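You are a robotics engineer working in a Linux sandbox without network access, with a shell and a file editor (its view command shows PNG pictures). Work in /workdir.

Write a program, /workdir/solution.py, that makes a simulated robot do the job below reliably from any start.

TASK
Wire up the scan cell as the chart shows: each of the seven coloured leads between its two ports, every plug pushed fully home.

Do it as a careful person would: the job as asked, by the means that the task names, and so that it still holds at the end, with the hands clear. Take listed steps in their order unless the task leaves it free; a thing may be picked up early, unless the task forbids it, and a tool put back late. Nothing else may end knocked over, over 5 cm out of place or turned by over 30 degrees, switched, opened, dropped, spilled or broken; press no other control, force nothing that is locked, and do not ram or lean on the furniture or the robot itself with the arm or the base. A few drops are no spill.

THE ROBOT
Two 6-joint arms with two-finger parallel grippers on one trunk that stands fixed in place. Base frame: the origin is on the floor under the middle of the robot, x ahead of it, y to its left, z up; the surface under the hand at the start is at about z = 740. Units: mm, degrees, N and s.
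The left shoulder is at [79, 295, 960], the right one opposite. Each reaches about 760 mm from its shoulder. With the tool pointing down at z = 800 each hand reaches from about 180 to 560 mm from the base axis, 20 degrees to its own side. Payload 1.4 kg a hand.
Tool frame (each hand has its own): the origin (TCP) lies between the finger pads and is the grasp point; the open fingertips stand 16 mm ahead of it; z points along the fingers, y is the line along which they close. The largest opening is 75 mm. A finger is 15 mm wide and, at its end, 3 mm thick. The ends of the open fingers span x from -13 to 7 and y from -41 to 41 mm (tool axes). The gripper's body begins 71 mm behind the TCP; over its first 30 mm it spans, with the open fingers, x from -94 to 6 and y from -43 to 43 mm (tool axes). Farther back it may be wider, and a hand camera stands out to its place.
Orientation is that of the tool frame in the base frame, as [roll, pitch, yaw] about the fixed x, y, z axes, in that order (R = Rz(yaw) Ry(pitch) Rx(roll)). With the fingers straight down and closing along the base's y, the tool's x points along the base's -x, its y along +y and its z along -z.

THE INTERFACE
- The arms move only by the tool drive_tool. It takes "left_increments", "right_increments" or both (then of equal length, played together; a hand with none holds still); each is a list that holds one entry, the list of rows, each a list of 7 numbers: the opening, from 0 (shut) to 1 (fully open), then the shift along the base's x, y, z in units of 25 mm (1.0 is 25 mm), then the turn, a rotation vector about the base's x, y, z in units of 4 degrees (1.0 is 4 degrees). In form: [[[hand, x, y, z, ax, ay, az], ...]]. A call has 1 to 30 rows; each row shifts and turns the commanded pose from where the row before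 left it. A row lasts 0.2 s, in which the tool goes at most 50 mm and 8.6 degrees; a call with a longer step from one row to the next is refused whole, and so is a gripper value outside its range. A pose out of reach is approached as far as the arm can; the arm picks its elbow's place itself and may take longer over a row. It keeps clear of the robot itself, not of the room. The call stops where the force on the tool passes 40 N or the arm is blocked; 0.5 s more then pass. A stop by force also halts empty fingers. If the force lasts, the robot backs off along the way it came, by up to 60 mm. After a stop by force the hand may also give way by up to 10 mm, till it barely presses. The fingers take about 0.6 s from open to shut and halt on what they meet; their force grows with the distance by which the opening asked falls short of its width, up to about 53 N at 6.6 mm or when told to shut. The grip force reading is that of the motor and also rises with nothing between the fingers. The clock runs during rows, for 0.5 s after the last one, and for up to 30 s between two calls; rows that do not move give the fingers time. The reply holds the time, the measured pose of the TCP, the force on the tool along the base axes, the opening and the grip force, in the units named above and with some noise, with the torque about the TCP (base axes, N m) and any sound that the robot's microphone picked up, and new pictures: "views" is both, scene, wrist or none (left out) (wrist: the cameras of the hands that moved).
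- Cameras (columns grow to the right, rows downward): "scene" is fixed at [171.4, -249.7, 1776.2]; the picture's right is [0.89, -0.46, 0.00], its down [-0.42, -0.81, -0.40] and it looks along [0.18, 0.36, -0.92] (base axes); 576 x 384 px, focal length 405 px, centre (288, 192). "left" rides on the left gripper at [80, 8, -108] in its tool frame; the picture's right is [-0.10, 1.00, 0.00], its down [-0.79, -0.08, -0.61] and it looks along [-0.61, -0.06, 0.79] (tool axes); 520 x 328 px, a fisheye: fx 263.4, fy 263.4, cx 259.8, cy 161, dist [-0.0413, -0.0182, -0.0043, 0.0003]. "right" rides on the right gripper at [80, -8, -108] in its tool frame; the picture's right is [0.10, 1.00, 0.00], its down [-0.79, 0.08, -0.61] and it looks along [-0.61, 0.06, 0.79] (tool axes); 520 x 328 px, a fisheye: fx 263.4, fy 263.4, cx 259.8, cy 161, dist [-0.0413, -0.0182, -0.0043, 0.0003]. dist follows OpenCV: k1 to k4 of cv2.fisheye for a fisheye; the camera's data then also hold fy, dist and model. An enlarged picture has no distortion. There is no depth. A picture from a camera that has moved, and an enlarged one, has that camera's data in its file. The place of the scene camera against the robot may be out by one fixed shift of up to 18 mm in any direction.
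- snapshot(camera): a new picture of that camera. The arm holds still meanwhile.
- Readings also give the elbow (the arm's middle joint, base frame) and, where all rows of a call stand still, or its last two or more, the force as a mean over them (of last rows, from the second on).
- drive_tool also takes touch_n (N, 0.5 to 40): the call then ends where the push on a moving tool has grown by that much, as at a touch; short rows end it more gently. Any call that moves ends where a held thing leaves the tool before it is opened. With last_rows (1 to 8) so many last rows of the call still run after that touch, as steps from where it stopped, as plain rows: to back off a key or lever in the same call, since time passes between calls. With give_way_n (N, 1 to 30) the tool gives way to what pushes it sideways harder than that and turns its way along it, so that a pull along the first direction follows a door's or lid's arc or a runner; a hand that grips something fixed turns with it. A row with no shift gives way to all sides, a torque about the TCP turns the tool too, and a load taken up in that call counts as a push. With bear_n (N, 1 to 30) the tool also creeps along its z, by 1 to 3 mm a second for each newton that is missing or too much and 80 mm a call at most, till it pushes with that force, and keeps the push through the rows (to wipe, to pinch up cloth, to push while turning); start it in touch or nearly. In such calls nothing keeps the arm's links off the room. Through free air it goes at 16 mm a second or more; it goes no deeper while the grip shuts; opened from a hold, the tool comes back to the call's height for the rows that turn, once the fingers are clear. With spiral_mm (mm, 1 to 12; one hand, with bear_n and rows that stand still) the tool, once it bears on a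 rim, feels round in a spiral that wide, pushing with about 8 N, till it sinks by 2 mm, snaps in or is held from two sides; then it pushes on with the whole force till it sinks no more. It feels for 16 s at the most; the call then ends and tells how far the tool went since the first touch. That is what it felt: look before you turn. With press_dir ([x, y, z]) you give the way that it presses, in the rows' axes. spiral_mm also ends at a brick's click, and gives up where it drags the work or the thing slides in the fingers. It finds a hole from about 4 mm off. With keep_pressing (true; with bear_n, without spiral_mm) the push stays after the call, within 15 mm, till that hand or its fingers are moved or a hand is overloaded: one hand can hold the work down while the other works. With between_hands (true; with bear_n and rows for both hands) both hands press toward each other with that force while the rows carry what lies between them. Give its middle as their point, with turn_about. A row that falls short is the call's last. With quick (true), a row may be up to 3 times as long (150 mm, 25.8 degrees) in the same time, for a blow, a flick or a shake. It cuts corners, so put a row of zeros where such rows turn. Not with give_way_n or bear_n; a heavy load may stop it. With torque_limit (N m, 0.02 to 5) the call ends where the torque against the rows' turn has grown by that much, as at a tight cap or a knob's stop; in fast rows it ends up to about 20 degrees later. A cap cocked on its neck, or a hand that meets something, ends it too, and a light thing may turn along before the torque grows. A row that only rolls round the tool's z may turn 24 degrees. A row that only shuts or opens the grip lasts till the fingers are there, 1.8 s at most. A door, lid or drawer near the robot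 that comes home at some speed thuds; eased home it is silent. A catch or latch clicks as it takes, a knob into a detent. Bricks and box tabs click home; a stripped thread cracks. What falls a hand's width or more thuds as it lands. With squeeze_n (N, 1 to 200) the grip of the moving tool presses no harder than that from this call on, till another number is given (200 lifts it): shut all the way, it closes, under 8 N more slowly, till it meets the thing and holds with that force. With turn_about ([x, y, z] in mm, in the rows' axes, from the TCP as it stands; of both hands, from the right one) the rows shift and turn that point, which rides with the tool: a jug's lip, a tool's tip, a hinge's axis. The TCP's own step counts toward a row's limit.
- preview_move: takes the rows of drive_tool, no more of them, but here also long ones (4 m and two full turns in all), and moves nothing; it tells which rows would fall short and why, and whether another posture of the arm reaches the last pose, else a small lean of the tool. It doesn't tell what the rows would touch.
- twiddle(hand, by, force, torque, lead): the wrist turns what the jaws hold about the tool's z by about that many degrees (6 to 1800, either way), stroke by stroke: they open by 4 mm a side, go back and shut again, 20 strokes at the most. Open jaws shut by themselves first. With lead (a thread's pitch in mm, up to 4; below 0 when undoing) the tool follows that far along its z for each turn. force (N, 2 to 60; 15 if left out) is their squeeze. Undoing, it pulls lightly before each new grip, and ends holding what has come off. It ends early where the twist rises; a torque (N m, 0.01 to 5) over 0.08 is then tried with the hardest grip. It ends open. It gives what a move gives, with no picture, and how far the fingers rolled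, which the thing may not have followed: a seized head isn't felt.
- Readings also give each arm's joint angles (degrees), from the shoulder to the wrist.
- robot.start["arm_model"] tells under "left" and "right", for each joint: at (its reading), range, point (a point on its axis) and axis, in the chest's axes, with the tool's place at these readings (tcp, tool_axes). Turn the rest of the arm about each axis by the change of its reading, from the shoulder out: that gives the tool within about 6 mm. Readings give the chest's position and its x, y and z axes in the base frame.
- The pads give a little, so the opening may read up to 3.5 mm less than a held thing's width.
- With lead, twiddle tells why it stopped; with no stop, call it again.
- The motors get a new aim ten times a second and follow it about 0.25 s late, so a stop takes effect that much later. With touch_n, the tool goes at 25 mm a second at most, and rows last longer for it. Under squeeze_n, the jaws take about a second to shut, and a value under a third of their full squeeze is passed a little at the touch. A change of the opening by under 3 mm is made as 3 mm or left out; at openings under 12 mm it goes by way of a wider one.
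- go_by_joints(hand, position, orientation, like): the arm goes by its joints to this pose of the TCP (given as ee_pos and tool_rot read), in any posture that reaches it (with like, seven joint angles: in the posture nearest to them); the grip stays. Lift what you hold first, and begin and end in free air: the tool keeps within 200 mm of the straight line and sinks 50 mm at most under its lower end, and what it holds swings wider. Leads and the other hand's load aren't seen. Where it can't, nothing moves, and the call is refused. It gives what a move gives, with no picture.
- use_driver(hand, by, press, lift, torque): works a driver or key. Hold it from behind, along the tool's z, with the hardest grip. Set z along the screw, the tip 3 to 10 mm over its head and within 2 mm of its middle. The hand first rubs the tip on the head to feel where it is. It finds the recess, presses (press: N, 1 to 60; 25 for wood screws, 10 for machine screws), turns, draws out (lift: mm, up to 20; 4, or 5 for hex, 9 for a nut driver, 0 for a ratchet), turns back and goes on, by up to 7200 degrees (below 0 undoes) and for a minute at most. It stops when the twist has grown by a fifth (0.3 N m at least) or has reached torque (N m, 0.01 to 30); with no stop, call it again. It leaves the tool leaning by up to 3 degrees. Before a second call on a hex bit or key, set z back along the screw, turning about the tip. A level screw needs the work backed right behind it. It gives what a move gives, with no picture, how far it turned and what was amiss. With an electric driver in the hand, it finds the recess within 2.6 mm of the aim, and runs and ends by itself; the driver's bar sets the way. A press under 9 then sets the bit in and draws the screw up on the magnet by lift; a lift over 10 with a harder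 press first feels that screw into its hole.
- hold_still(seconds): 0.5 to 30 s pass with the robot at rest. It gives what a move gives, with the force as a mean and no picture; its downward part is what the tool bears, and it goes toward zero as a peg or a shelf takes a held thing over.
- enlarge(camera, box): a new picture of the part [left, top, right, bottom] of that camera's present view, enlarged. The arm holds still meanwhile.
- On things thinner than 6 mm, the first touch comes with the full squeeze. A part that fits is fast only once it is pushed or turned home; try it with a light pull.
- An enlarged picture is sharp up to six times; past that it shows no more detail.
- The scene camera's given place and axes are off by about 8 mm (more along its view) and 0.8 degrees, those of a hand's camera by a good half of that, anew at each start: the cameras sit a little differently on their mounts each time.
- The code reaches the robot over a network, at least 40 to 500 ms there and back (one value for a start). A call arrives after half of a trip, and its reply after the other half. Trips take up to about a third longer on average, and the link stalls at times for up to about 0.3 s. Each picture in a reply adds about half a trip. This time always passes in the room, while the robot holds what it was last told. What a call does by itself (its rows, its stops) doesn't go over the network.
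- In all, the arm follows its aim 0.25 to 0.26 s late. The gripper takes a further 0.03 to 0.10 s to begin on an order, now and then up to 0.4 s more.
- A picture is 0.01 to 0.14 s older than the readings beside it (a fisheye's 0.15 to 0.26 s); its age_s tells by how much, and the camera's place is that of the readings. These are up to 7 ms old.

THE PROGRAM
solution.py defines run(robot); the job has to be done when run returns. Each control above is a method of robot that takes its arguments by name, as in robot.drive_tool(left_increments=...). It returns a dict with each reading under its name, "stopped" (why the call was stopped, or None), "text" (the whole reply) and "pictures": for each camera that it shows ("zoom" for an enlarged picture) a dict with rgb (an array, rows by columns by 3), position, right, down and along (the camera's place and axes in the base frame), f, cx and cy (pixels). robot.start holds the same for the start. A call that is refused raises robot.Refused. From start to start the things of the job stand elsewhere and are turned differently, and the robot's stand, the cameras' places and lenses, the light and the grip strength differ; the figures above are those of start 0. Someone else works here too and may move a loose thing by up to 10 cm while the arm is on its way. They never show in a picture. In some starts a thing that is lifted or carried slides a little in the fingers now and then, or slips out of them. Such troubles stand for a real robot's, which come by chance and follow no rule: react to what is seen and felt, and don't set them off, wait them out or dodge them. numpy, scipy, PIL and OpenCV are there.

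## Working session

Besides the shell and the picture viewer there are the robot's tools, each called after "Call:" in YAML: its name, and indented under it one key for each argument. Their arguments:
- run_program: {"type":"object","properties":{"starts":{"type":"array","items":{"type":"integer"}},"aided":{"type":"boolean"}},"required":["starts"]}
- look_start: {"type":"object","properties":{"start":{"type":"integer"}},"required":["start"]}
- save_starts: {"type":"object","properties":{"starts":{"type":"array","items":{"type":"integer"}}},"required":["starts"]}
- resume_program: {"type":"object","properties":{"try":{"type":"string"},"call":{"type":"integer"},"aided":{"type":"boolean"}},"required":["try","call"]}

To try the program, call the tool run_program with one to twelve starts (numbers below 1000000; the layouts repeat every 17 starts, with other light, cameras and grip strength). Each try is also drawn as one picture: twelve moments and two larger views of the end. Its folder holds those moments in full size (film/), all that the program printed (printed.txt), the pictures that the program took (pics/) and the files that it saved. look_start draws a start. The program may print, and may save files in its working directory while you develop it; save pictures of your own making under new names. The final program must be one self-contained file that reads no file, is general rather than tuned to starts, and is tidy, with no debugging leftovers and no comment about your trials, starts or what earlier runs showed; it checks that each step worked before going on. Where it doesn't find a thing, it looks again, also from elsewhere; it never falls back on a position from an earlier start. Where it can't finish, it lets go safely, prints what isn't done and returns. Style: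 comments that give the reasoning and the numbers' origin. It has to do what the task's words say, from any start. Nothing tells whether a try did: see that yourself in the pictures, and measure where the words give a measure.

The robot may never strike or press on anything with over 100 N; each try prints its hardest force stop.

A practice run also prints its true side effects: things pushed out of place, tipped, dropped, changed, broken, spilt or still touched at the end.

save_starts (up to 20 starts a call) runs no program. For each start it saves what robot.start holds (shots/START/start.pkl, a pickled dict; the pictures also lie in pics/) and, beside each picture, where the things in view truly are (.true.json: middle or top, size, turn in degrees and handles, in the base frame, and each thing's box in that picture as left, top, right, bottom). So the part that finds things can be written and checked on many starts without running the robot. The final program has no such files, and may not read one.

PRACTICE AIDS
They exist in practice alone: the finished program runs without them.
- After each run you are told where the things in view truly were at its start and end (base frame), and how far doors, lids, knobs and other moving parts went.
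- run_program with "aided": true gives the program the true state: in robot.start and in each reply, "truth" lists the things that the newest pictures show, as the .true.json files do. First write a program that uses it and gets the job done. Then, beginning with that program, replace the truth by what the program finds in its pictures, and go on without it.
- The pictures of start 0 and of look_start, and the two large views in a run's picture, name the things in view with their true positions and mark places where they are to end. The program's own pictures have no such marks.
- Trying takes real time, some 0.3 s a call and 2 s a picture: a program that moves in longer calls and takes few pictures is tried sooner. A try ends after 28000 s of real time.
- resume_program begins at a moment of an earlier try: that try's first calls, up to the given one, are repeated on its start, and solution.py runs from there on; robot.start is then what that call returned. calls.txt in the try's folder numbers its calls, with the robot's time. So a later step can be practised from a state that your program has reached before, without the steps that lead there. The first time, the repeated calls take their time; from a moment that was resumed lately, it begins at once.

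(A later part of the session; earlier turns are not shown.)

```bash
cd /workdir; wc -l src/*; cat src/50_job.py
```

```text
   180 src/10_head.py
   206 src/20_shapes.py
   355 src/30_view.py
   279 src/40_arm.py
   140 src/45_table.py
   364 src/48_plan.py
   525 src/50_job.py
  2049 total

# ------------------------------------------------------------------ the job

CLOSE_UP = (160, 20, 360, 220)   # the part of a hand's picture round its fingertips
SPARE_OPENING = 26               # 5 mm to spare on each side of a plug
NARROW, WIDE = 13.5, 16.5        # the opening reads 15 on a plug, 12 if that lies on its side,
                                 # and 19 across its corners
PLUG_WIDTHS = (11.5, 21)         # so outside these the fingers have missed it, or have more
PUSHES = (23, 29)                # a push fit takes up to 24 N
ROUNDS = 60                      # 14 plugs, and three times that for handing over and mishaps


class Job:
    def __init__(self, robot):
        self.arms = [Arm(robot, "left"), Arm(robot, "right")]
        self.table = Table()
        self.colour = None          # of the lead in work
        self.held = None            # pose of its plug in the hand, in the tool frame
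        self.setbacks = Counter()   # for each colour, steps since one of its plugs went in
        self.restarts = Counter()   # how often it was unplugged to begin anew
        self.shifts = Counter()     # how often its plugs were laid aside to make room
        self.pushes = Counter()     # for each port, how often its plug was pushed again
        self.finished = set()       # leads that were wired, but may have been torn out since
        self.lift = None            # the place above which the lead in work is to be lifted
        self.snagged = False        # the last plug taken up had another lead round it
        self.dice = np.random.default_rng(0)

    def whim(self):
        """A random cost that grows with the setbacks, so that nothing is tried over and over."""
        return self.dice.uniform(0, 4 * np.clip(self.setbacks[self.colour] - 1, 0, 5))

    def calibrate(self, arm):
        """Find the camera's mount over bare table, then the row of devices."""
        def sight_row():
            return (arm.sight_row(arm.look((60, 20, 460, 240)), 150, 70)
                    and arm.sight_row(arm.look(CLOSE_UP)))

        # A wrong fit may still match one of the two fingers, or 60 % of the devices' edges.
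        if not (arm.seek(arm.sight_fingers, 0.6, 5,
                         (-250, 230, 100), (-230, 330, 80), (-250, 120, 80))
                and arm.seek(sight_row, 0.78, 20,
                             (-150, 170, 130), (-180, 60, 150), (-170, 280, 150))):
            return False
        arm.opening = SPARE_OPENING
        self.park(arm)
        return True

    def nearest_arms(self, y):
        return sorted(self.arms, key=lambda arm: arm.sign * (arm.middle() - y))

    def give_way(self, arm):
        """Take the other arm out of the way of one that is to work."""
        other = self.arms[arm is self.arms[0]]
        if other.tip()[2] < 200 or other.sign * (other.tip()[1] - other.middle()) < 300:
            self.park(other, other.middle() + 340 * other.sign)

    def park(self, arm, y=None, lean=14):
        """Go up to where the camera overlooks the table: if no y is given, its own half."""
        goal = hand_pose((-285, 265 * arm.sign - 40 if y is None else y, 300), 0, lean)
        for _ in range(3):
            if norm(between(arm.tool(), goal)) > 25:
                rise = max(0, 80 - arm.tip()[2])
                # From among the leads go slowly, in case one has caught on the hand.
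                arm.move(shift(z=0.2 * rise) @ arm.tool(), shift(z=rise) @ arm.tool(), goal,
                         step=25 if rise else 45, rest=2)

    # ---- taking a plug and laying it down

    def hover(self, arm, plug, lean=LEAN, reverse=0):
        """Take a picture of a plug from close by, with the fingers higher than anything else."""
        tool = flat(plug.pose) @ turn(z=reverse) @ hand_pose((-25, 0, 70), 0, lean)
        self.give_way(arm)
        arm.opening = SPARE_OPENING
        if not arm.move(shift(z=45) @ tool, tool, step=45, rest=2):
            return False
        self.table.views.append(arm.look((160, 0, 360, 200)))
        self.table.sight(arm, self.table.views[-1])
        return True

    def inspect(self, arm, plug, lean, reverse):
        """The plug as it is found from close by, if it is still there."""
        if not self.hover(arm, plug, lean, reverse):
            return None
        views = self.table.views_without(plug.colour, self.table.others(plug))
        guesses = [plug.pose, *(flat(plug.pose) @ shift(z=BODY[2]) @ turn(z=yaw)
                                for yaw in (-12, 12, 180))]
        found = locate(views, views[-1], plug.colour, guesses, 12,
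                       PORT_HEIGHT if plug.pose[2, 3] > 26 else 8)
        log("   inspect", found.score, untwist(inv(flat(plug.pose)) @ found.pose))
        return found if found.score > 0.4 else None

    def close_on(self, arm, hold):
        """Bring the fingers down and shut them gently. Their place is corrected on the way,
        as it takes only 5 mm to set them down on the plug."""
        ahead = -unit(hold.tool[:3, 0] * (1, 1, 0))
        landing = shift(*hold.landing * ahead) @ hold.tool
        beside = landing @ shift(y=hold.sidestep)
        legs = [(hold.entry, 20, *(shift(z=z) @ beside for z in (55, 30, 19)))]
        if hold.sidestep:
            legs.append((hold.entry, 6, shift(z=15) @ beside, shift(z=15) @ landing))
        if hold.entry < hold.opening:
            legs += [(opening, 6, landing) for opening in (hold.entry, SPREAD)]
        elif hold.landing:
            legs.append((hold.entry, 6, shift(z=4) @ landing))
        arm.opening = hold.entry
        for opening, step, *goals in legs + [(hold.opening, 6, shift(z=1.5) @ hold.tool)]:
            if opening != arm.opening:
                arm.grip(opening)
            if not arm.move(*goals, step=step):
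                return False
            log("   leg", between(goals[-1], arm.tool()), arm.force)
        for _ in range(3):
            miss = arm.tip() - apply(hold.tool, TIP)
            if miss[2] > 6:   # the fingers stand on something
                return False
            if arm.force[2] > 8:   # they bear on the table: ease off
                miss[2] = -arm.force[2] / 10
            if abs(miss @ ahead) < 2.5 and abs(miss[2]) < 1.5:
                break
            arm.move(shift(*-0.8 * miss) @ arm.tool(), step=4)
            log("   fix", between(hold.tool, arm.tool()), arm.force)
        # A firm squeeze would crush a cable that is caught beside the plug onto the finger.
        arm.grip(0, GENTLE)
        log("   gentle", arm.width)
        return True

    def pick(self, arm, plug, hold):
        """Take a plug up by its body. Tells whether the hand has it, and nothing else."""
        widest = PLUG_WIDTHS[1] if 20 < abs(roll(plug.pose)) < 70 else WIDE
        if not (self.close_on(arm, hold) and PLUG_WIDTHS[0] < arm.width < widest):
            arm.grip(hold.opening)
            return False
        # Shutting centres the plug between the pads and squares it to them.
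        tool = arm.tool()
        seen = inv(tool) @ plug.pose
        along, across = unit(seen[:3, 0] * (1, 0, 1)), np.array([0, -np.sign(seen[0, 0]), 0])
        self.held = pose(np.c_[along, across, np.cross(along, across)], seen[:3, 3] * (1, 0, 1))
        arm.grip(0)
        # First slide it out from under a lead that lies across one of its ends.
        way = 35 * (bool(self.table.across(plug, end=-8)) - bool(self.table.across(plug, start=6)))
        if plug.pose[0, 3] > -40:
            way = -35
        out = shift(*min(way, -50 - plug.pose[0, 3]) * flat(plug.pose)[:2, 0], 6) @ tool
        if not arm.move(out, shift(z=35) @ out, step=12, rest=2):
            return False
        if self.is_snagged(arm, plug.colour, self.table.across(plug)):
            # Carried off like that, it would tear the other lead out of its ports.
            self.snagged = True
            self.put_down(arm, flat(out @ self.held) @ shift(z=BODY[2]))
            return False
        return True

    def see_held(self, arm, colour):
        """A picture of the plug in the hand, and the plug as it shows there."""
        view = arm.look(CLOSE_UP)
        rolls = (90,) if arm.width < NARROW else (0,) if arm.width < WIDE else (39, -39)
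        return view, max((fit_held(view, colour, arm.tool() @ self.held, turn(x=angle))
                          for angle in rolls), key=lambda plug: plug.score)

    def is_snagged(self, arm, colour, others):
        """Whether one of these other leads lies on the plug in the hand. One that only lies
        on its cable slides off when the hand rises."""
        if not others:
            return False
        view, plug = self.see_held(arm, colour)
        points = apply(plug.pose, grid(range(-22, 9, 2), range(-5, 6, 2), 4))[None]
        hidden = np.max([occupied([view], other, points) for other in others], 0)
        log("   snag", plug.score, np.mean(hidden * (occupied([view], colour, points) == 0)))
        return np.mean(hidden * (occupied([view], colour, points) == 0)) > 0.1 + 0.02 * self.whim()

    def lift_out(self, arm, plug, port):
        """Lift a lead right out from among the others by the plug in the hand. Its twin hangs
        500 mm lower. Let that down in the open, and lay the cable toward the plug's port."""
        twin, side = Plug(plug.colour, landing_place(self.table, plug, port), 0.0), port_side(port)
        self.table.loose = [twin, *(other for other in self.table.loose
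                                    if other.colour != plug.colour)]
        log("   LIFT", self.lift, twin.pose[:2, 3], side)
        x, y = np.clip(self.lift[0], -200, -140), self.lift[1]
        far = np.clip(y + 520 * np.sign(np.mean(port_range(plug.colour)) - y), -400, 300)
        # Shaking makes a loop slide down that has caught on the cable. A wired one has to
        # let go at the far point. As the twin topples, it comes 40 mm toward the robot.
        rise = [aloft(arm, x, y, z) for z in (220, 300, 350)]
        shake = [aloft(arm, x + 18 * (-1) ** i, y, 350 + 8 * i) for i in range(26)]
        descent = [aloft(arm, *twin.pose[:2, 3] + (40 - 0.4 * way, side * way), z)
                   for way, z in ((0, 550), (0, 490), (50, 430), (120, 330), (170, 200))]
        return (arm.move(*rise, step=15) and arm.move(*shake, step=45, rest=3)
                and arm.move(aloft(arm, x, far, 550), *descent, step=15))

    def carry(self, arm, plug, goal, rest=0):
        path = carry_path(arm.tool() @ self.held, goal, self.table.other_end(plug))
        tools = [T @ inv(self.held) for T in path]
        # A stop takes effect 0.25 s late, so go slowly where another lead might pull taut.
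        step = 12 if self.table.across(plug, start=-150) else 30
        return (arm.move(*filter(arm.reaches, tools[:-1]), tools[-1], step=step, rest=rest)
                and arm.width > 10)

    def put_down(self, arm, place):
        tool = place @ inv(self.held)
        # If the plug has tipped in the fingers, set it down askew: the camera must stay clear.
        excess = max(0, np.degrees(np.arcsin(-tool[2, 0])) - LEAN - 2)
        tool = shift(z=0.3 * excess) @ hinge(place[:3, 3], tool[:3, 1], excess) @ tool
        if arm.move(shift(z=12) @ tool, step=15):
            arm.move(shift(z=2) @ tool, step=5)
        arm.grip(SPARE_OPENING)
        self.held = None

    def set_aside(self, arm):
        """Lay the plug in the hand down in the open, to be taken anew."""
        plug = Plug(self.colour, arm.tool() @ self.held, 1.0)
        way = way_out(self.table, arm, plug, arm.tool(), self.whim)
        place = shift(*(-40, 0) if way is None else way[:2], BODY[2]) @ flat(plug.pose)
        # A keyed plug that was on its side falls flat if it is let go rolled by more than
        # 39 degrees. Past 52 the gripper's body would come near the table.
        # Its cable may be twisted and roll it back, so try both ways in turn.
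        first = 52 * (-1) ** self.setbacks[self.colour]
        angles = (first, -first) if self.wrong_way_round(arm) else ()
        for angle, aside in product(angles, (0, 40, 80)):
            rolled = shift(0, aside * arm.sign, 6) @ place @ turn(x=angle)
            tool = rolled @ inv(self.held)
            if can_take(arm, tool) and self.table.clearance(apply(tool, hand_surface(30))) > 10:
                place = rolled
                break
        log("   ASIDE", way, roll(place))
        if arm.move(shift(z=max(0, 30 - plug.pose[2, 3])) @ arm.tool(),
                    shift(z=max(plug.pose[2, 3], 30) - BODY[2]) @ place @ inv(self.held), step=15):
            self.put_down(arm, place)
            arm.move(shift(*25 * place[:3, 2]) @ arm.tool(), step=15)

    def wrong_way_round(self, arm):
        return LEADS[self.colour].connector.keyed and not NARROW < arm.width < WIDE

    def tow(self, plug, limit):
        """Draw a plug into the open by its cable, if there is a hold with less trouble than
        limit. Tells whether there was."""
        arms = sorted(self.nearest_arms(plug.pose[1, 3]), key=lambda arm: arm.tip()[2] > 200)
        holds = [hold for hold in cable_holds(self.table, plug)
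                 if hold.crowding < 15 and hold.trouble() < limit]
        for hold in sorted(holds, key=lambda hold: hold.trouble() + self.whim())[:20]:
            for arm in (arm for arm in arms if can_take(arm, hold.tool)):
                way = way_out(self.table, arm, plug, hold.tool, self.whim)
                if way is None:
                    continue
                log("TOW", arm.side[0], hold.trouble(), apply(hold.tool, TIP), way)
                self.give_way(arm)
                if arm.move(shift(z=75) @ hold.tool) and self.close_on(arm, hold) and arm.width > 1:
                    tool = arm.tool()
                    path = [shift(*part * way + (0, 0, high)) @ tool
                            for part, high in ((0.15, 14), (0.9, 14), (1, 4))]
                    arm.move(*path, step=15)
                    if norm(between(arm.tool(), path[-1])) > 30:   # held back: slacken the cable
                        arm.move(path[0], step=15)
                arm.grip(hold.opening)
                return True
        return False

    # ---- plugging in

    def check_held(self, arm, colour):
        """Measure how the plug sits in the hand, as it may have slid or tipped. Tells whether
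        it can be pushed home like that."""
        view, plug = self.see_held(arm, colour)
        log("   held", plug.score, untwist(inv(arm.tool() @ self.held) @ plug.pose), shows([view], colour, plug.pose, PLUG_TAIL))
        if plug.score < 0.4 or shows([view], colour, plug.pose, PLUG_TAIL) < 0.2:
            return False
        self.held = inv(arm.tool()) @ plug.pose
        # Held farther back it would tip under the push; farther ahead, the fingers would
        # meet the device first.
        return -17 < apply(inv(self.held), TIP)[0] < -1.5

    def approach(self, arm, goal, nose, *detour, rest):
        poses = arm.run_up(goal @ inv(self.held), apply(self.held, nose))
        return arm.move(*detour, *poses, step=25, rest=rest)

    def line_up(self, arm, touch, nose, *detour):
        """Stop just short of the port and take a bearing there, which shows how far off such
        an approach ends. At the pose touch the nose would just enter."""
        for _ in range(3):
            if not self.approach(arm, touch @ shift(-6), nose, *detour, rest=2) or arm.width < 10:
                return False
            view = arm.look(CLOSE_UP)
            seen = self.table.sight(arm, view, arm.tool() @ self.held)
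            miss = apply(inv(touch) @ arm.tool() @ self.held, nose) - nose
            log("   dry", miss, untwist(inv(touch) @ arm.tool() @ self.held)[3:])
            if seen and miss[0] < -1.5 and norm(miss[1:]) < 5:
                return True
            detour = ()
        return False

    def press(self, arm, touch, nose):
        """Slide the plug in and push it home. Tells whether it snapped in."""
        snaps = arm.snaps
        free = self.approach(arm, touch @ shift(1.5), nose, rest=0)
        log("   entry", apply(inv(touch) @ arm.tool() @ self.held, nose) - nose, arm.force)
        mouth = shift(-1.5) @ arm.aim
        home = shift(nose[0] - BODY[0]) @ mouth
        # Under a light push the nose's chamfer finds the port.
        free = free and arm.send([(shift(5.5) @ mouth, 7)], 2, 1)
        log("   depth", apply(inv(touch) @ arm.tool() @ self.held, nose) - nose, arm.force)
        for force in PUSHES:
            if free and arm.snaps == snaps:
                arm.shove(home, force)
                log("   pushed", apply(inv(touch) @ arm.tool() @ self.held, nose) - nose, arm.force)
                # The readings run up to 5 mm ahead: with less, the nose stands beside the port.
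                free = apply(inv(touch) @ arm.tool() @ self.held, nose)[0] - nose[0] >= 5
        if arm.snaps > snaps:
            if arm.push:
                arm.send([(arm.aim, 0)], 2, 0)
            return True
        arm.send([(mouth, 0), (shift(-16) @ mouth, 0)], 5, 0)
        return False

    def insert(self, arm, plug, port):
        home = home_pose(port)
        length = LEADS[plug.colour].connector.nose
        touch, nose = home @ shift(-length), np.array([BODY[0] + length, 0, 0])
        # Tipped down, the plug is seen against the table. Against a device its far end is lost.
        show = shift(-100, 0, 35) @ home @ turn(y=20)
        if self.lift is not None and not self.lift_out(arm, plug, port):
            return
        if not self.carry(arm, plug, show, rest=2) or self.wrong_way_round(arm):
            return
        # The camera looks along the plug, so height and slope are what it judges least well.
        for rise, slope in ((0, 0), (1.5, 1), (-1.2, 0), (3, -1)):
            aim = shift(z=rise) @ touch @ shift(*nose) @ turn(y=-NOSE_UP - slope) @ shift(*-nose)
            if not (self.check_held(arm, plug.colour) and arm.reaches(aim @ inv(self.held))
                    and self.line_up(arm, aim, nose, shift(-22, 0, 20) @ aim @ inv(self.held))):
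                return
            if self.press(arm, aim, nose):
                log("   SEATED", untwist(inv(home) @ arm.tool() @ self.held))
                arm.grip(SPARE_OPENING)
                self.table.seated.add(port)
                self.held, self.setbacks[plug.colour] = None, 0
                return
            log("   MISSED")
            if not arm.move(shift(-25, 0, 20) @ aim @ inv(self.held), show @ inv(self.held),
                            rest=2):
                return

    # ---- one step after the other

    def handlings(self, plug, port):
        """Ways of dealing with a plug, the best first: arm, lean, reverse, and the place to
        lay it down at, or None to plug it in."""
        arms = self.nearest_arms(PORT_Y[port])
        for arm in plugging_arms(arms, plug, port):
            yield arm, LEAN, 0, None
        for reverse in (0, 180):
            for lean in (LEAN, 10, -10):
                tool = grasp(plug.pose, lean, reverse)
                held = inv(grasp(shift(z=BODY[2]), lean, reverse)) @ shift(z=BODY[2])
                for arm in (arm for arm in arms if can_take(arm, tool)):
                    place = staging_place(self.table, self.arms, arm, plug, held, port)
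                    if place is not None:
                        yield arm, lean, reverse, place

    def advance(self, plug, port):
        """Plug a plug in, or else bring it to where that can be done."""
        for arm, lean, reverse, place in self.handlings(plug, port):
            if self.table.clearance(apply(grasp(plug.pose, lean, reverse), hand_surface(22))) > 2:
                break
        else:
            self.tow(plug, np.inf)
            return
        log("DIRECT" if place is None else "RELAY", arm.side, lean, reverse, place is None or untwist(place)[[0, 1, 5]])
        if not self.take(arm, plug, lean, reverse):
            return
        if place is None:
            self.insert(arm, plug, port)
        elif self.carry(arm, plug, place @ shift(-15, 0, 45)):
            self.put_down(arm, place)

    def take(self, arm, plug, lean, reverse):
        """Get a plug into the hand, or else into the open. Tells whether the hand has it."""
        found = self.inspect(arm, plug, lean, reverse)
        if found is None or abs(heading(inv(flat(plug.pose)) @ found.pose)) > 30:
            if self.setbacks[plug.colour] > 2:   # not just moved, but hard to make out
                self.tow(found or plug, np.inf)
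            return False
        hold = body_hold(self.table, found, lean, reverse)
        log("   hold", hold.opening, hold.landing, hold.trouble(), hold.clutter, hold.sidestep, hold.entry)
        # Cables give way to the fingers, so they are put up with if need be.
        hopeless = hold.crowding > 30 or not arm.reaches(shift(-10) @ hold.tool)
        blocked, self.snagged = hopeless or self.snagged or hold.crowding > 14, False
        if self.tow(found, 40 * blocked + hold.clutter - 10 + self.whim() - self.whim()):
            return False
        return not hopeless and self.pick(arm, found, hold)

    def make_room(self, order):
        """Lay aside a plug that the next lead would bury, if need be. Tells whether it tried."""
        choice = choose_shift(self.table, self.arms, order,
                              [colour for colour in order[1:] if self.shifts[colour] < 3])
        if choice is None:
            return False
        arm, plug, place = choice
        log("CLEAR", plug.colour, untwist(flat(plug.pose)))
        log("   to", untwist(place)[[0, 1, 5]])
        self.colour, self.table.loose = plug.colour, self.table.others(plug)
        self.shifts[plug.colour] += 1
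        if (self.take(arm, plug, LEAN, 0)
                and arm.move(shift(z=35) @ place @ inv(self.held), step=20)):
            self.put_down(arm, place)
        return True

    def withdraw(self):
        """Lay down whatever a hand still holds, and park it."""
        for arm in self.arms:
            if arm.opening == 0 and arm.width > 10 and self.held is not None:
                self.set_aside(arm)
            if arm.opening == 0:
                arm.grip(SPARE_OPENING)
        for arm in sorted(self.arms, key=lambda arm: arm.tip()[2]):
            self.park(arm)
        self.held = None

    def is_stuck(self, colour):
        """Whether the second plug of a lead can't be had, or can't get to its port."""
        table = self.table
        return (table.missing(colour) or self.setbacks[colour] >= 4 or colour in self.finished
                and table.rivals(colour) & set(table.crossings(table.plugs(colour)[0])))

    def step(self, order):
        """Deal with one plug of the first lead in the order."""
        table, colour = self.table, order[0]
        self.finished |= table.wired()
        seated = [port for port in LEADS[colour].ports if port in table.seated]
        if not seated and self.make_room(order):
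            return
        self.colour, self.lift = colour, None
        if seated and self.is_stuck(colour):
            # Unplug the first one and lift the lead by it. If that has not helped once, the
            # other end is tied to something, and may do better in this port.
            plug, lifted = Plug(colour, home_pose(seated[0]), 1.0), True
            port = (seated + table.open_ports(colour))[self.restarts[colour] % 2]
            table.seated.remove(seated[0])
            self.finished.discard(colour)
            self.restarts[colour] += 1
            self.setbacks[colour] = 0
            log("RESTART")
        else:
            plug, port, lifted = choose_plug(table, self.arms, colour, self.whim)
        if lifted:
            self.lift = np.mean([*table.crossings(plug).values(),
                                 apply(flat(plug.pose), (-150, 0, 0))], 0)
        log("CHOSE", plug.colour, untwist(flat(plug.pose)), port)
        table.loose = table.others(plug)
        self.setbacks[colour] += 1
        self.advance(plug, port)

    def look_round(self):
        """Find the loose plugs; if any is missing, then also from other places."""
        self.table.views = []
        self.table.survey(self.arms)
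        for out, lean in ((190, -12), (400, -5)):
            if any(map(self.table.missing, LEADS)):
                for arm in self.arms:
                    self.park(arm, arm.middle() + out * arm.sign, lean)
                self.table.survey(self.arms)

    def push_again(self, port, force):
        """Take hold of a plug in its port and push it home once more."""
        table, plug = self.table, Plug(PORT_COLOUR[port], home_pose(port) @ shift(-2), 1.0)
        arm = self.nearest_arms(PORT_Y[port])[0]
        if self.hover(arm, plug):
            table.seated.remove(port)   # so that it doesn't count as in the way
            hold = body_hold(table, plug, LEAN, 0)
            table.seated.add(port)
            log("   hold", hold.opening, hold.landing, hold.trouble(), hold.clutter, hold.sidestep, hold.entry)
            if self.close_on(arm, hold) and PLUG_WIDTHS[0] < arm.width < PLUG_WIDTHS[1]:
                arm.grip(0)
                arm.shove(shift(3) @ arm.read, force)
                log("   AGAIN", plug.colour, arm.width, arm.force)
            arm.grip(SPARE_OPENING)
        self.park(arm)

    def verify(self):
        """Look down on each plug: a tug may have drawn it back by a millimetre or two. That
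        can be told to within 0.5 mm. Tells whether all are home, and deals with the others."""
        table, doubtful = self.table, []
        for y in (310, 195, 80, 0, -80, -190, -295, -415):
            arm = self.nearest_arms(y)[0]
            self.give_way(arm)
            arm.opening = FULL_OPENING
            arm.move(hand_pose((-70, y, 115), 0, 8), rest=2)
            view = arm.look((160, 20, 360, 150))
            seen = table.sight(arm, view)
            for port in (port for port in PORT_Y if abs(PORT_Y[port] - y) < 25):
                plug = find_in_port([view], port)
                log("verify", plug.colour, plug.score, untwist(inv(home_pose(port)) @ plug.pose))
                # One that can't be made out gets one push.
                out = (home_pose(port) - plug.pose)[0, 3] if seen and plug.score > 0.5 else 1
                if out > (1 if self.pushes[port] else 0.2):
                    doubtful.append(port)
            table.views.append(view)
        for port in doubtful:
            if self.pushes[port] < len(PUSHES):
                self.push_again(port, PUSHES[self.pushes[port]])
                self.pushes[port] += 1
            else:   # pushing doesn't help: it is to be taken out and plugged in anew
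                table.seated.remove(port)
                self.pushes[port] = 0
        self.withdraw()
        return not doubtful

    def work(self):
        if not all(self.calibrate(arm) for arm in self.arms):
            print("The row of devices was not found.")
            return
        for _ in range(ROUNDS):
            self.look_round()
            order = choose_order(self.table,
                                 lambda colour: self.setbacks[colour] + 3 * self.restarts[colour])
            log("order", *(colour[:3] for colour in order))
            if order:
                self.step(order)
                self.withdraw()
            elif any(map(self.table.missing, LEADS)) or self.verify():
                break


def run(robot):
    job = Job(robot)
    job.work()
    for port in PORT_Y:
        if port not in job.table.seated:
            print("Not done: no", PORT_COLOUR[port], "plug in", *port)
```

```bash
cd /workdir; cat src/40_arm.py
```

```text
# --------------------------------------------------------------------- arms

FIRM, GENTLE = 200, 10   # squeezes: no limit, and one that leaves a cable round


class Arm:
    """One arm with its camera, and a Kalman filter for the errors of its readings."""

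    JOINTS = [0, 1, 3, 4, 5, 6]   # the third of the seven readings is a dummy
    # Parts of the filter's state, and how far off each may be at first.
    STAND, ZERO, SAG, HAND, MOUNT, PLAY = (slice(i, i + 6) for i in range(0, 36, 6))
    DOUBT = np.array([30, 100, 3, 0.2, 0.2, 1.5,        # the cell against the robot
                      2, 2, 2, 2, 2, 2,                 # the joints' zeros
                      0.1, 1, 1, 1, 1, 0.5,             # their sag under the hand's weight
                      2, 2, 2, 0.3, 0.3, 0.3,           # the fingers against the wrist
                      3, 3, 8, 0.5, 0.5, 0.5,           # the camera against the fingers
                      0.2, 0.15, 0.15, 0.3, 0.3, 0.3])  # the joints' play
    # N m per radian, from pushing on a device. The wrist is very soft.
    STIFFNESS = np.array([350, 400, 300, 12, 12, 10])
    # The row is first sought straight ahead, at the far end of the arms' reach.
    BASE = shift(-560, 0, -740)

    def __init__(self, robot, side):
        self.robot, self.side = robot, side
        self.sign = 1 if side == "left" else -1
        self.model = {key: np.array(value, float)
                      for key, value in robot.start["arm_model"][side].items()}
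        self.chest = pose(np.transpose(robot.start["chest axes"]), robot.start["chest position"])
        # Keep off the joints' ends, and off the stretched elbow, where fine moves go astray.
        self.limits = self.model["range"][self.JOINTS] + (4, -4)
        self.limits[2, 0] = 42
        self.state, self.spread = np.zeros(36), np.diag(self.DOUBT ** 2)
        self.angles = np.array(robot.start[side + "_joint angles"])[self.JOINTS]
        self.snaps = 0
        self.note(robot.start)
        self.nominal_mount = inv(self.read) @ self.given_camera(robot.start["pictures"][side])
        # aim is where the readings are to go; command adds the strain of a push to it.
        self.aim = self.command = self.read
        self.opening, self.squeeze, self.push = FULL_OPENING, FIRM, 0.0

    @staticmethod
    def given_camera(picture):
        axes = np.c_[picture["right"], picture["down"], picture["along"]]
        return pose(Rotation.from_matrix(axes).as_matrix(), picture["position"])

    def kinematics(self, angles):
        """The joints' points and axes and the tool's pose, in the base frame."""
        T, points, axes = self.chest, [], []
        for i, angle in zip(self.JOINTS, angles):
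            point, axis = self.model["point"][i], self.model["axis"][i]
            points.append(apply(T, point))
            axes.append(T[:3, :3] @ axis)
            T = T @ hinge(point, axis, angle - self.model["at"][i])
        tool = T @ pose(self.model["tool_axes"].T, self.model["tcp"])
        return np.array(points), np.array(axes), tool

    def listen(self, reply):
        """A plug snaps as it goes home."""
        for line in reply["text"].splitlines():
            if line.startswith("heard"):
                self.snaps += line.count("snap")

    def note(self, reply):
        """Take in a reply's readings."""
        def get(name):
            return np.array(reply[f"{self.side}_{name}"], float)

        self.read = pose(Rotation.from_euler("xyz", get("tool_rot"), degrees=True).as_matrix(),
                         get("ee_pos"))
        self.width, self.force = float(get("gripper_width")), get("contact_force")
        self.listen(reply)
        angles = get("joint angles")[self.JOINTS]
        # What was known of the joints' play fades as they move.
        travel = np.abs(angles - self.angles)
        kept = np.ones(36)
        kept[self.PLAY] = np.exp(-0.02 - (travel + travel.mean()) / 10)
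        self.state = self.state * kept
        self.spread = (self.spread * np.outer(kept, kept)
                       + np.diag((1 - kept ** 2) * self.DOUBT ** 2))
        self.angles = angles
        self.points, self.axes, _ = self.kinematics(angles)

    def bent(self, T, angles):
        """What becomes of the tool's pose T when the joints turn on by these angles."""
        for i in reversed(range(6)):
            T = hinge(self.points[i], self.axes[i], angles[i]) @ T
        return T

    def joint_errors(self, state, points, axes, tool):
        lever = np.cross(apply(tool, (0, 0, -110)) - points, (0, 0, -1))   # of the hand's weight
        load = np.sum(axes * lever, 1) / (300, 300, 300, 100, 100, 100)
        return state[self.ZERO] + state[self.SAG] * load + state[self.PLAY]

    def tool(self, state=None):
        """Where the tool truly is."""
        state = self.state if state is None else state
        T = self.bent(self.read, self.joint_errors(state, self.points, self.axes, self.read))
        return twist(state[self.STAND]) @ self.BASE @ T @ twist(state[self.HAND])

    def tip(self):
        return apply(self.tool(), TIP)

    def middle(self):
        """The y of the robot's middle."""
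        return self.state[self.STAND][1]

    def mount(self, state=None):
        return self.nominal_mount @ twist((self.state if state is None else state)[self.MOUNT])

    def camera(self, state=None):
        return self.tool(state) @ self.mount(state)

    def solve(self, goal):
        """The reading with which the tool is at goal, or as near as it gets, and whether
        it gets there."""
        # A wall may stand at an end of the table: keep the wrist and the camera 45 mm inside.
        ys = apply(goal, ((0, 0, -215), (105, 0, -110)))[:, 1]
        aside = max(np.clip(ys, TABLE_ENDS[0] + 45, TABLE_ENDS[1] - 45) - ys, key=abs)
        goal = (inv(twist(self.state[self.STAND]) @ self.BASE) @ shift(y=aside) @ goal
                @ inv(twist(self.state[self.HAND])))
        # The arms stand on a platform that ends at x = 165, z = 850. Keep the camera and the
        # gripper 15 mm farther off it than where the robot refuses to go.
        camera = (goal @ self.nominal_mount)[:3, 3]
        cramped = max(0, 235 - goal[0, 3], np.interp(camera[2], (900, 940), (205, 165)) - camera[0])
        goal = shift(cramped) @ goal
        angles = np.array([0.0, 40, 90, 20, 90, 0])   # elbow up, hand down
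        for _ in range(20):
            points, axes, tool = self.kinematics(angles)
            miss = between(tool, goal) * (1, 1, 1, 3, 3, 3)   # a degree counts as 3 mm
            if norm(miss) < 0.02:
                break
            slope = np.c_[np.radians(np.cross(axes, tool[:3, 3] - points)), 3 * axes]
            for _ in range(2):   # the second time without the joints that would pass their ends
                step = np.linalg.solve(slope @ slope.T + 0.02 * np.eye(6), slope @ miss)
                slope[np.clip(angles + step, *self.limits.T) == angles] = 0
            angles = np.clip(angles + step * min(1, 35 / np.abs(step).max()), *self.limits.T)
        errors = self.joint_errors(self.state, points, axes, tool)
        return self.kinematics(angles - errors)[2], norm(miss) + cramped + abs(aside) < 1

    def reaches(self, *goals):
        return all(self.solve(goal)[1] for goal in goals)

    # ---- looking

    def look(self, box):
        """A picture, enlarged from box."""
        reply = self.robot.enlarge(camera=self.side, box=list(box))
        self.listen(reply)
        picture = reply["pictures"]["zoom"]
        self.read = self.given_camera(picture) @ inv(self.nominal_mount)   # the arm creeps
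        return View(picture, self.camera(), self.mount(), self.width)

    def learn(self, view, image, shape, camera, guesses, reach):
        """Correct the state by a fixed shape in a picture; camera(state) is the camera's
        pose in that shape's frame. Tells how well the shape matches, or 0 if it isn't found."""
        expected = camera(self.state)
        slope = np.array([untwist(inv(expected) @ camera(self.state + step)) / 0.01
                          for step in 0.01 * np.eye(36)]).T
        prior = slope @ self.spread @ slope.T + variances(0.2, 0.2, 0.2, 0.05, 0.05, 0.05)

        def place(offset):
            return inv(expected @ twist(offset))

        def fitted(T):
            return refine([(view, image, place, (6, 4, 3, 2, 2, 1.5))], shape, prior,
                          untwist(inv(T @ expected)))

        # From a poor guess, only a part of the shape is pulled into place. So guess anew,
        # in ever smaller circles round the best fit so far.
        fit, centre, dice = fitted(inv(expected)), np.zeros(6), np.random.default_rng(0)
        for size in (1, 0.7, 0.4) if guesses else (0,):
            draws = dice.multivariate_normal(centre, size ** 2 * prior, guesses)
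            found = view.search(image, shape, [place(x) for x in [centre, *draws]], reach, 2)
            fit = max(fit, *map(fitted, found[:1 + guesses // 20]), key=lambda fit: fit.match)
            centre = fit.offset
        if fit.match < 0.4 or fit.seen < 80:
            return 0
        gain = self.spread @ slope.T @ inv(prior)
        self.state = self.state + gain @ fit.offset
        self.spread = self.spread - gain @ (prior - fit.spread) @ gain.T
        self.spread = (self.spread + self.spread.T) / 2
        view.camera = self.camera()
        return fit.match

    def sight_row(self, view, guesses=0, reach=25):
        """Take a bearing on the devices. In red, both blue and black ones are dark."""
        return self.learn(view, view.tone[..., 0].copy(), row_shape, self.camera, guesses, reach)

    def sight_fingers(self):
        """Find out how the camera sits, from the fully open fingers."""
        view = self.look((150, 100, 370, 220))
        view.free[3:-3, 3:-3] = 1
        return self.learn(view, view.tone.mean(2), open_fingers_shape, self.mount, 200, 80)

    def seek(self, sight, sure, lean, *places):
        """Try a sighting from one place after the other (mirrored for the right arm), until
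        one matches better than sure, and keep the best. Tells whether any worked."""
        before, results = (self.state, self.spread), []
        for x, y, z in places:
            self.state, self.spread = before
            self.move(hand_pose((x, y * self.sign, z), 0, lean), rest=3)
            results.append((sight(), self.state, self.spread))
            if results[-1][0] > sure:
                break
        match, self.state, self.spread = max(results, key=lambda result: result[0])
        return match > 0

    # ---- moving

    def send(self, stages, step, rest):
        """Go through stages of aim and push, by up to step mm a row, and then rest for some
        rows. Tells whether nothing stopped the arm."""
        rows = []
        for aim, push in stages:
            way = between(self.aim, aim)
            count = int(max(norm(way[:3]) / step, norm(way[3:]) / 7)
                        + abs(push - self.push) / 6) + 1
            for part in np.arange(1, count + 1) / count:
                command = self.strained(moved(self.aim, way * part),
                                        self.push + (push - self.push) * part)
                rows.append(between(self.command, command) / (25, 25, 25, 4, 4, 4))
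                self.command = command
            self.aim, self.push = aim, push
        rows = [[self.opening / FULL_OPENING, *map(float, row)]
                for row in rows + [np.zeros(6)] * rest]
        for first in range(0, len(rows), 30):
            if not self.drive(rows[first:first + 30]):
                self.aim = self.command = self.read   # as the robot has it now
                self.push = 0.0
                return False
        return True

    def drive(self, rows):
        """Tells whether all the rows were carried out."""
        try:
            reply = self.robot.drive_tool(**{self.side + "_increments": [rows]},
                                          squeeze_n=self.squeeze)
        except self.robot.Refused:
            return False
        self.note(reply)
        return not reply["stopped"] and "would meet" not in reply["text"]

    def strained(self, aim, push):
        """The command with which the tool stays at aim while it pushes straight at the
        devices: each joint is sent on by as much as it will give way. Just commanding a
        place beyond would tilt the hand by 14 degrees at 25 N and jam the plug."""
        levers = np.cross(apply(aim, TIP) - self.points, (0.001, 0, 0))
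        return self.bent(aim, np.degrees(push * np.sum(self.axes * levers, 1) / self.STIFFNESS))

    def move(self, *goals, step=40, rest=0):
        """Take the tool through these poses. The way is reckoned from where it is, not from
        where it was sent: friction leaves it some millimetres off its command."""
        reading, within_reach = self.solve(self.tool())
        self.aim = self.command = reading if within_reach else self.read
        return self.send([(self.solve(goal)[0], 0.0) for goal in goals], step, rest)

    def run_up(self, goal, point):
        """Poses that lead to goal, with a point of the tool on a straight line along x.
        After a small correction the joints stick or jump, and the tool ends 2 mm off. On
        this way each joint turns by more than its play and then slows down, always alike,
        so that the tool comes back to within 0.5 mm."""
        point = apply(goal, point)
        hinges = apply(self.BASE, self.points) + self.state[:3]
        slope = np.radians(np.cross(self.axes, point - hinges)).T
        back = np.array([-8, 0, 2])
        wrist = max(((-3, 2.5, 2), (-3, -2.5, -2)), key=lambda turns: abs(
            np.linalg.solve(slope[:, :3], back - slope[:, 3:] @ turns)[0]))
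        away = np.r_[back, wrist @ self.axes[3:]]
        return [shift(*point) @ twist(part * away) @ shift(*-point) @ goal
                for part in (1, 1, 0.6, 0.3, 0.15, 0.07, 0)]

    def shove(self, aim, force):
        """Push at the devices for a moment. Held for long, that would count as a blocked arm."""
        self.send([(aim, 8), (aim, force), (aim, force), (aim, 0)], 2, 0)

    def grip(self, opening, squeeze=FIRM):
        self.opening, self.squeeze = opening, squeeze
        self.send([], 1, 2)
```

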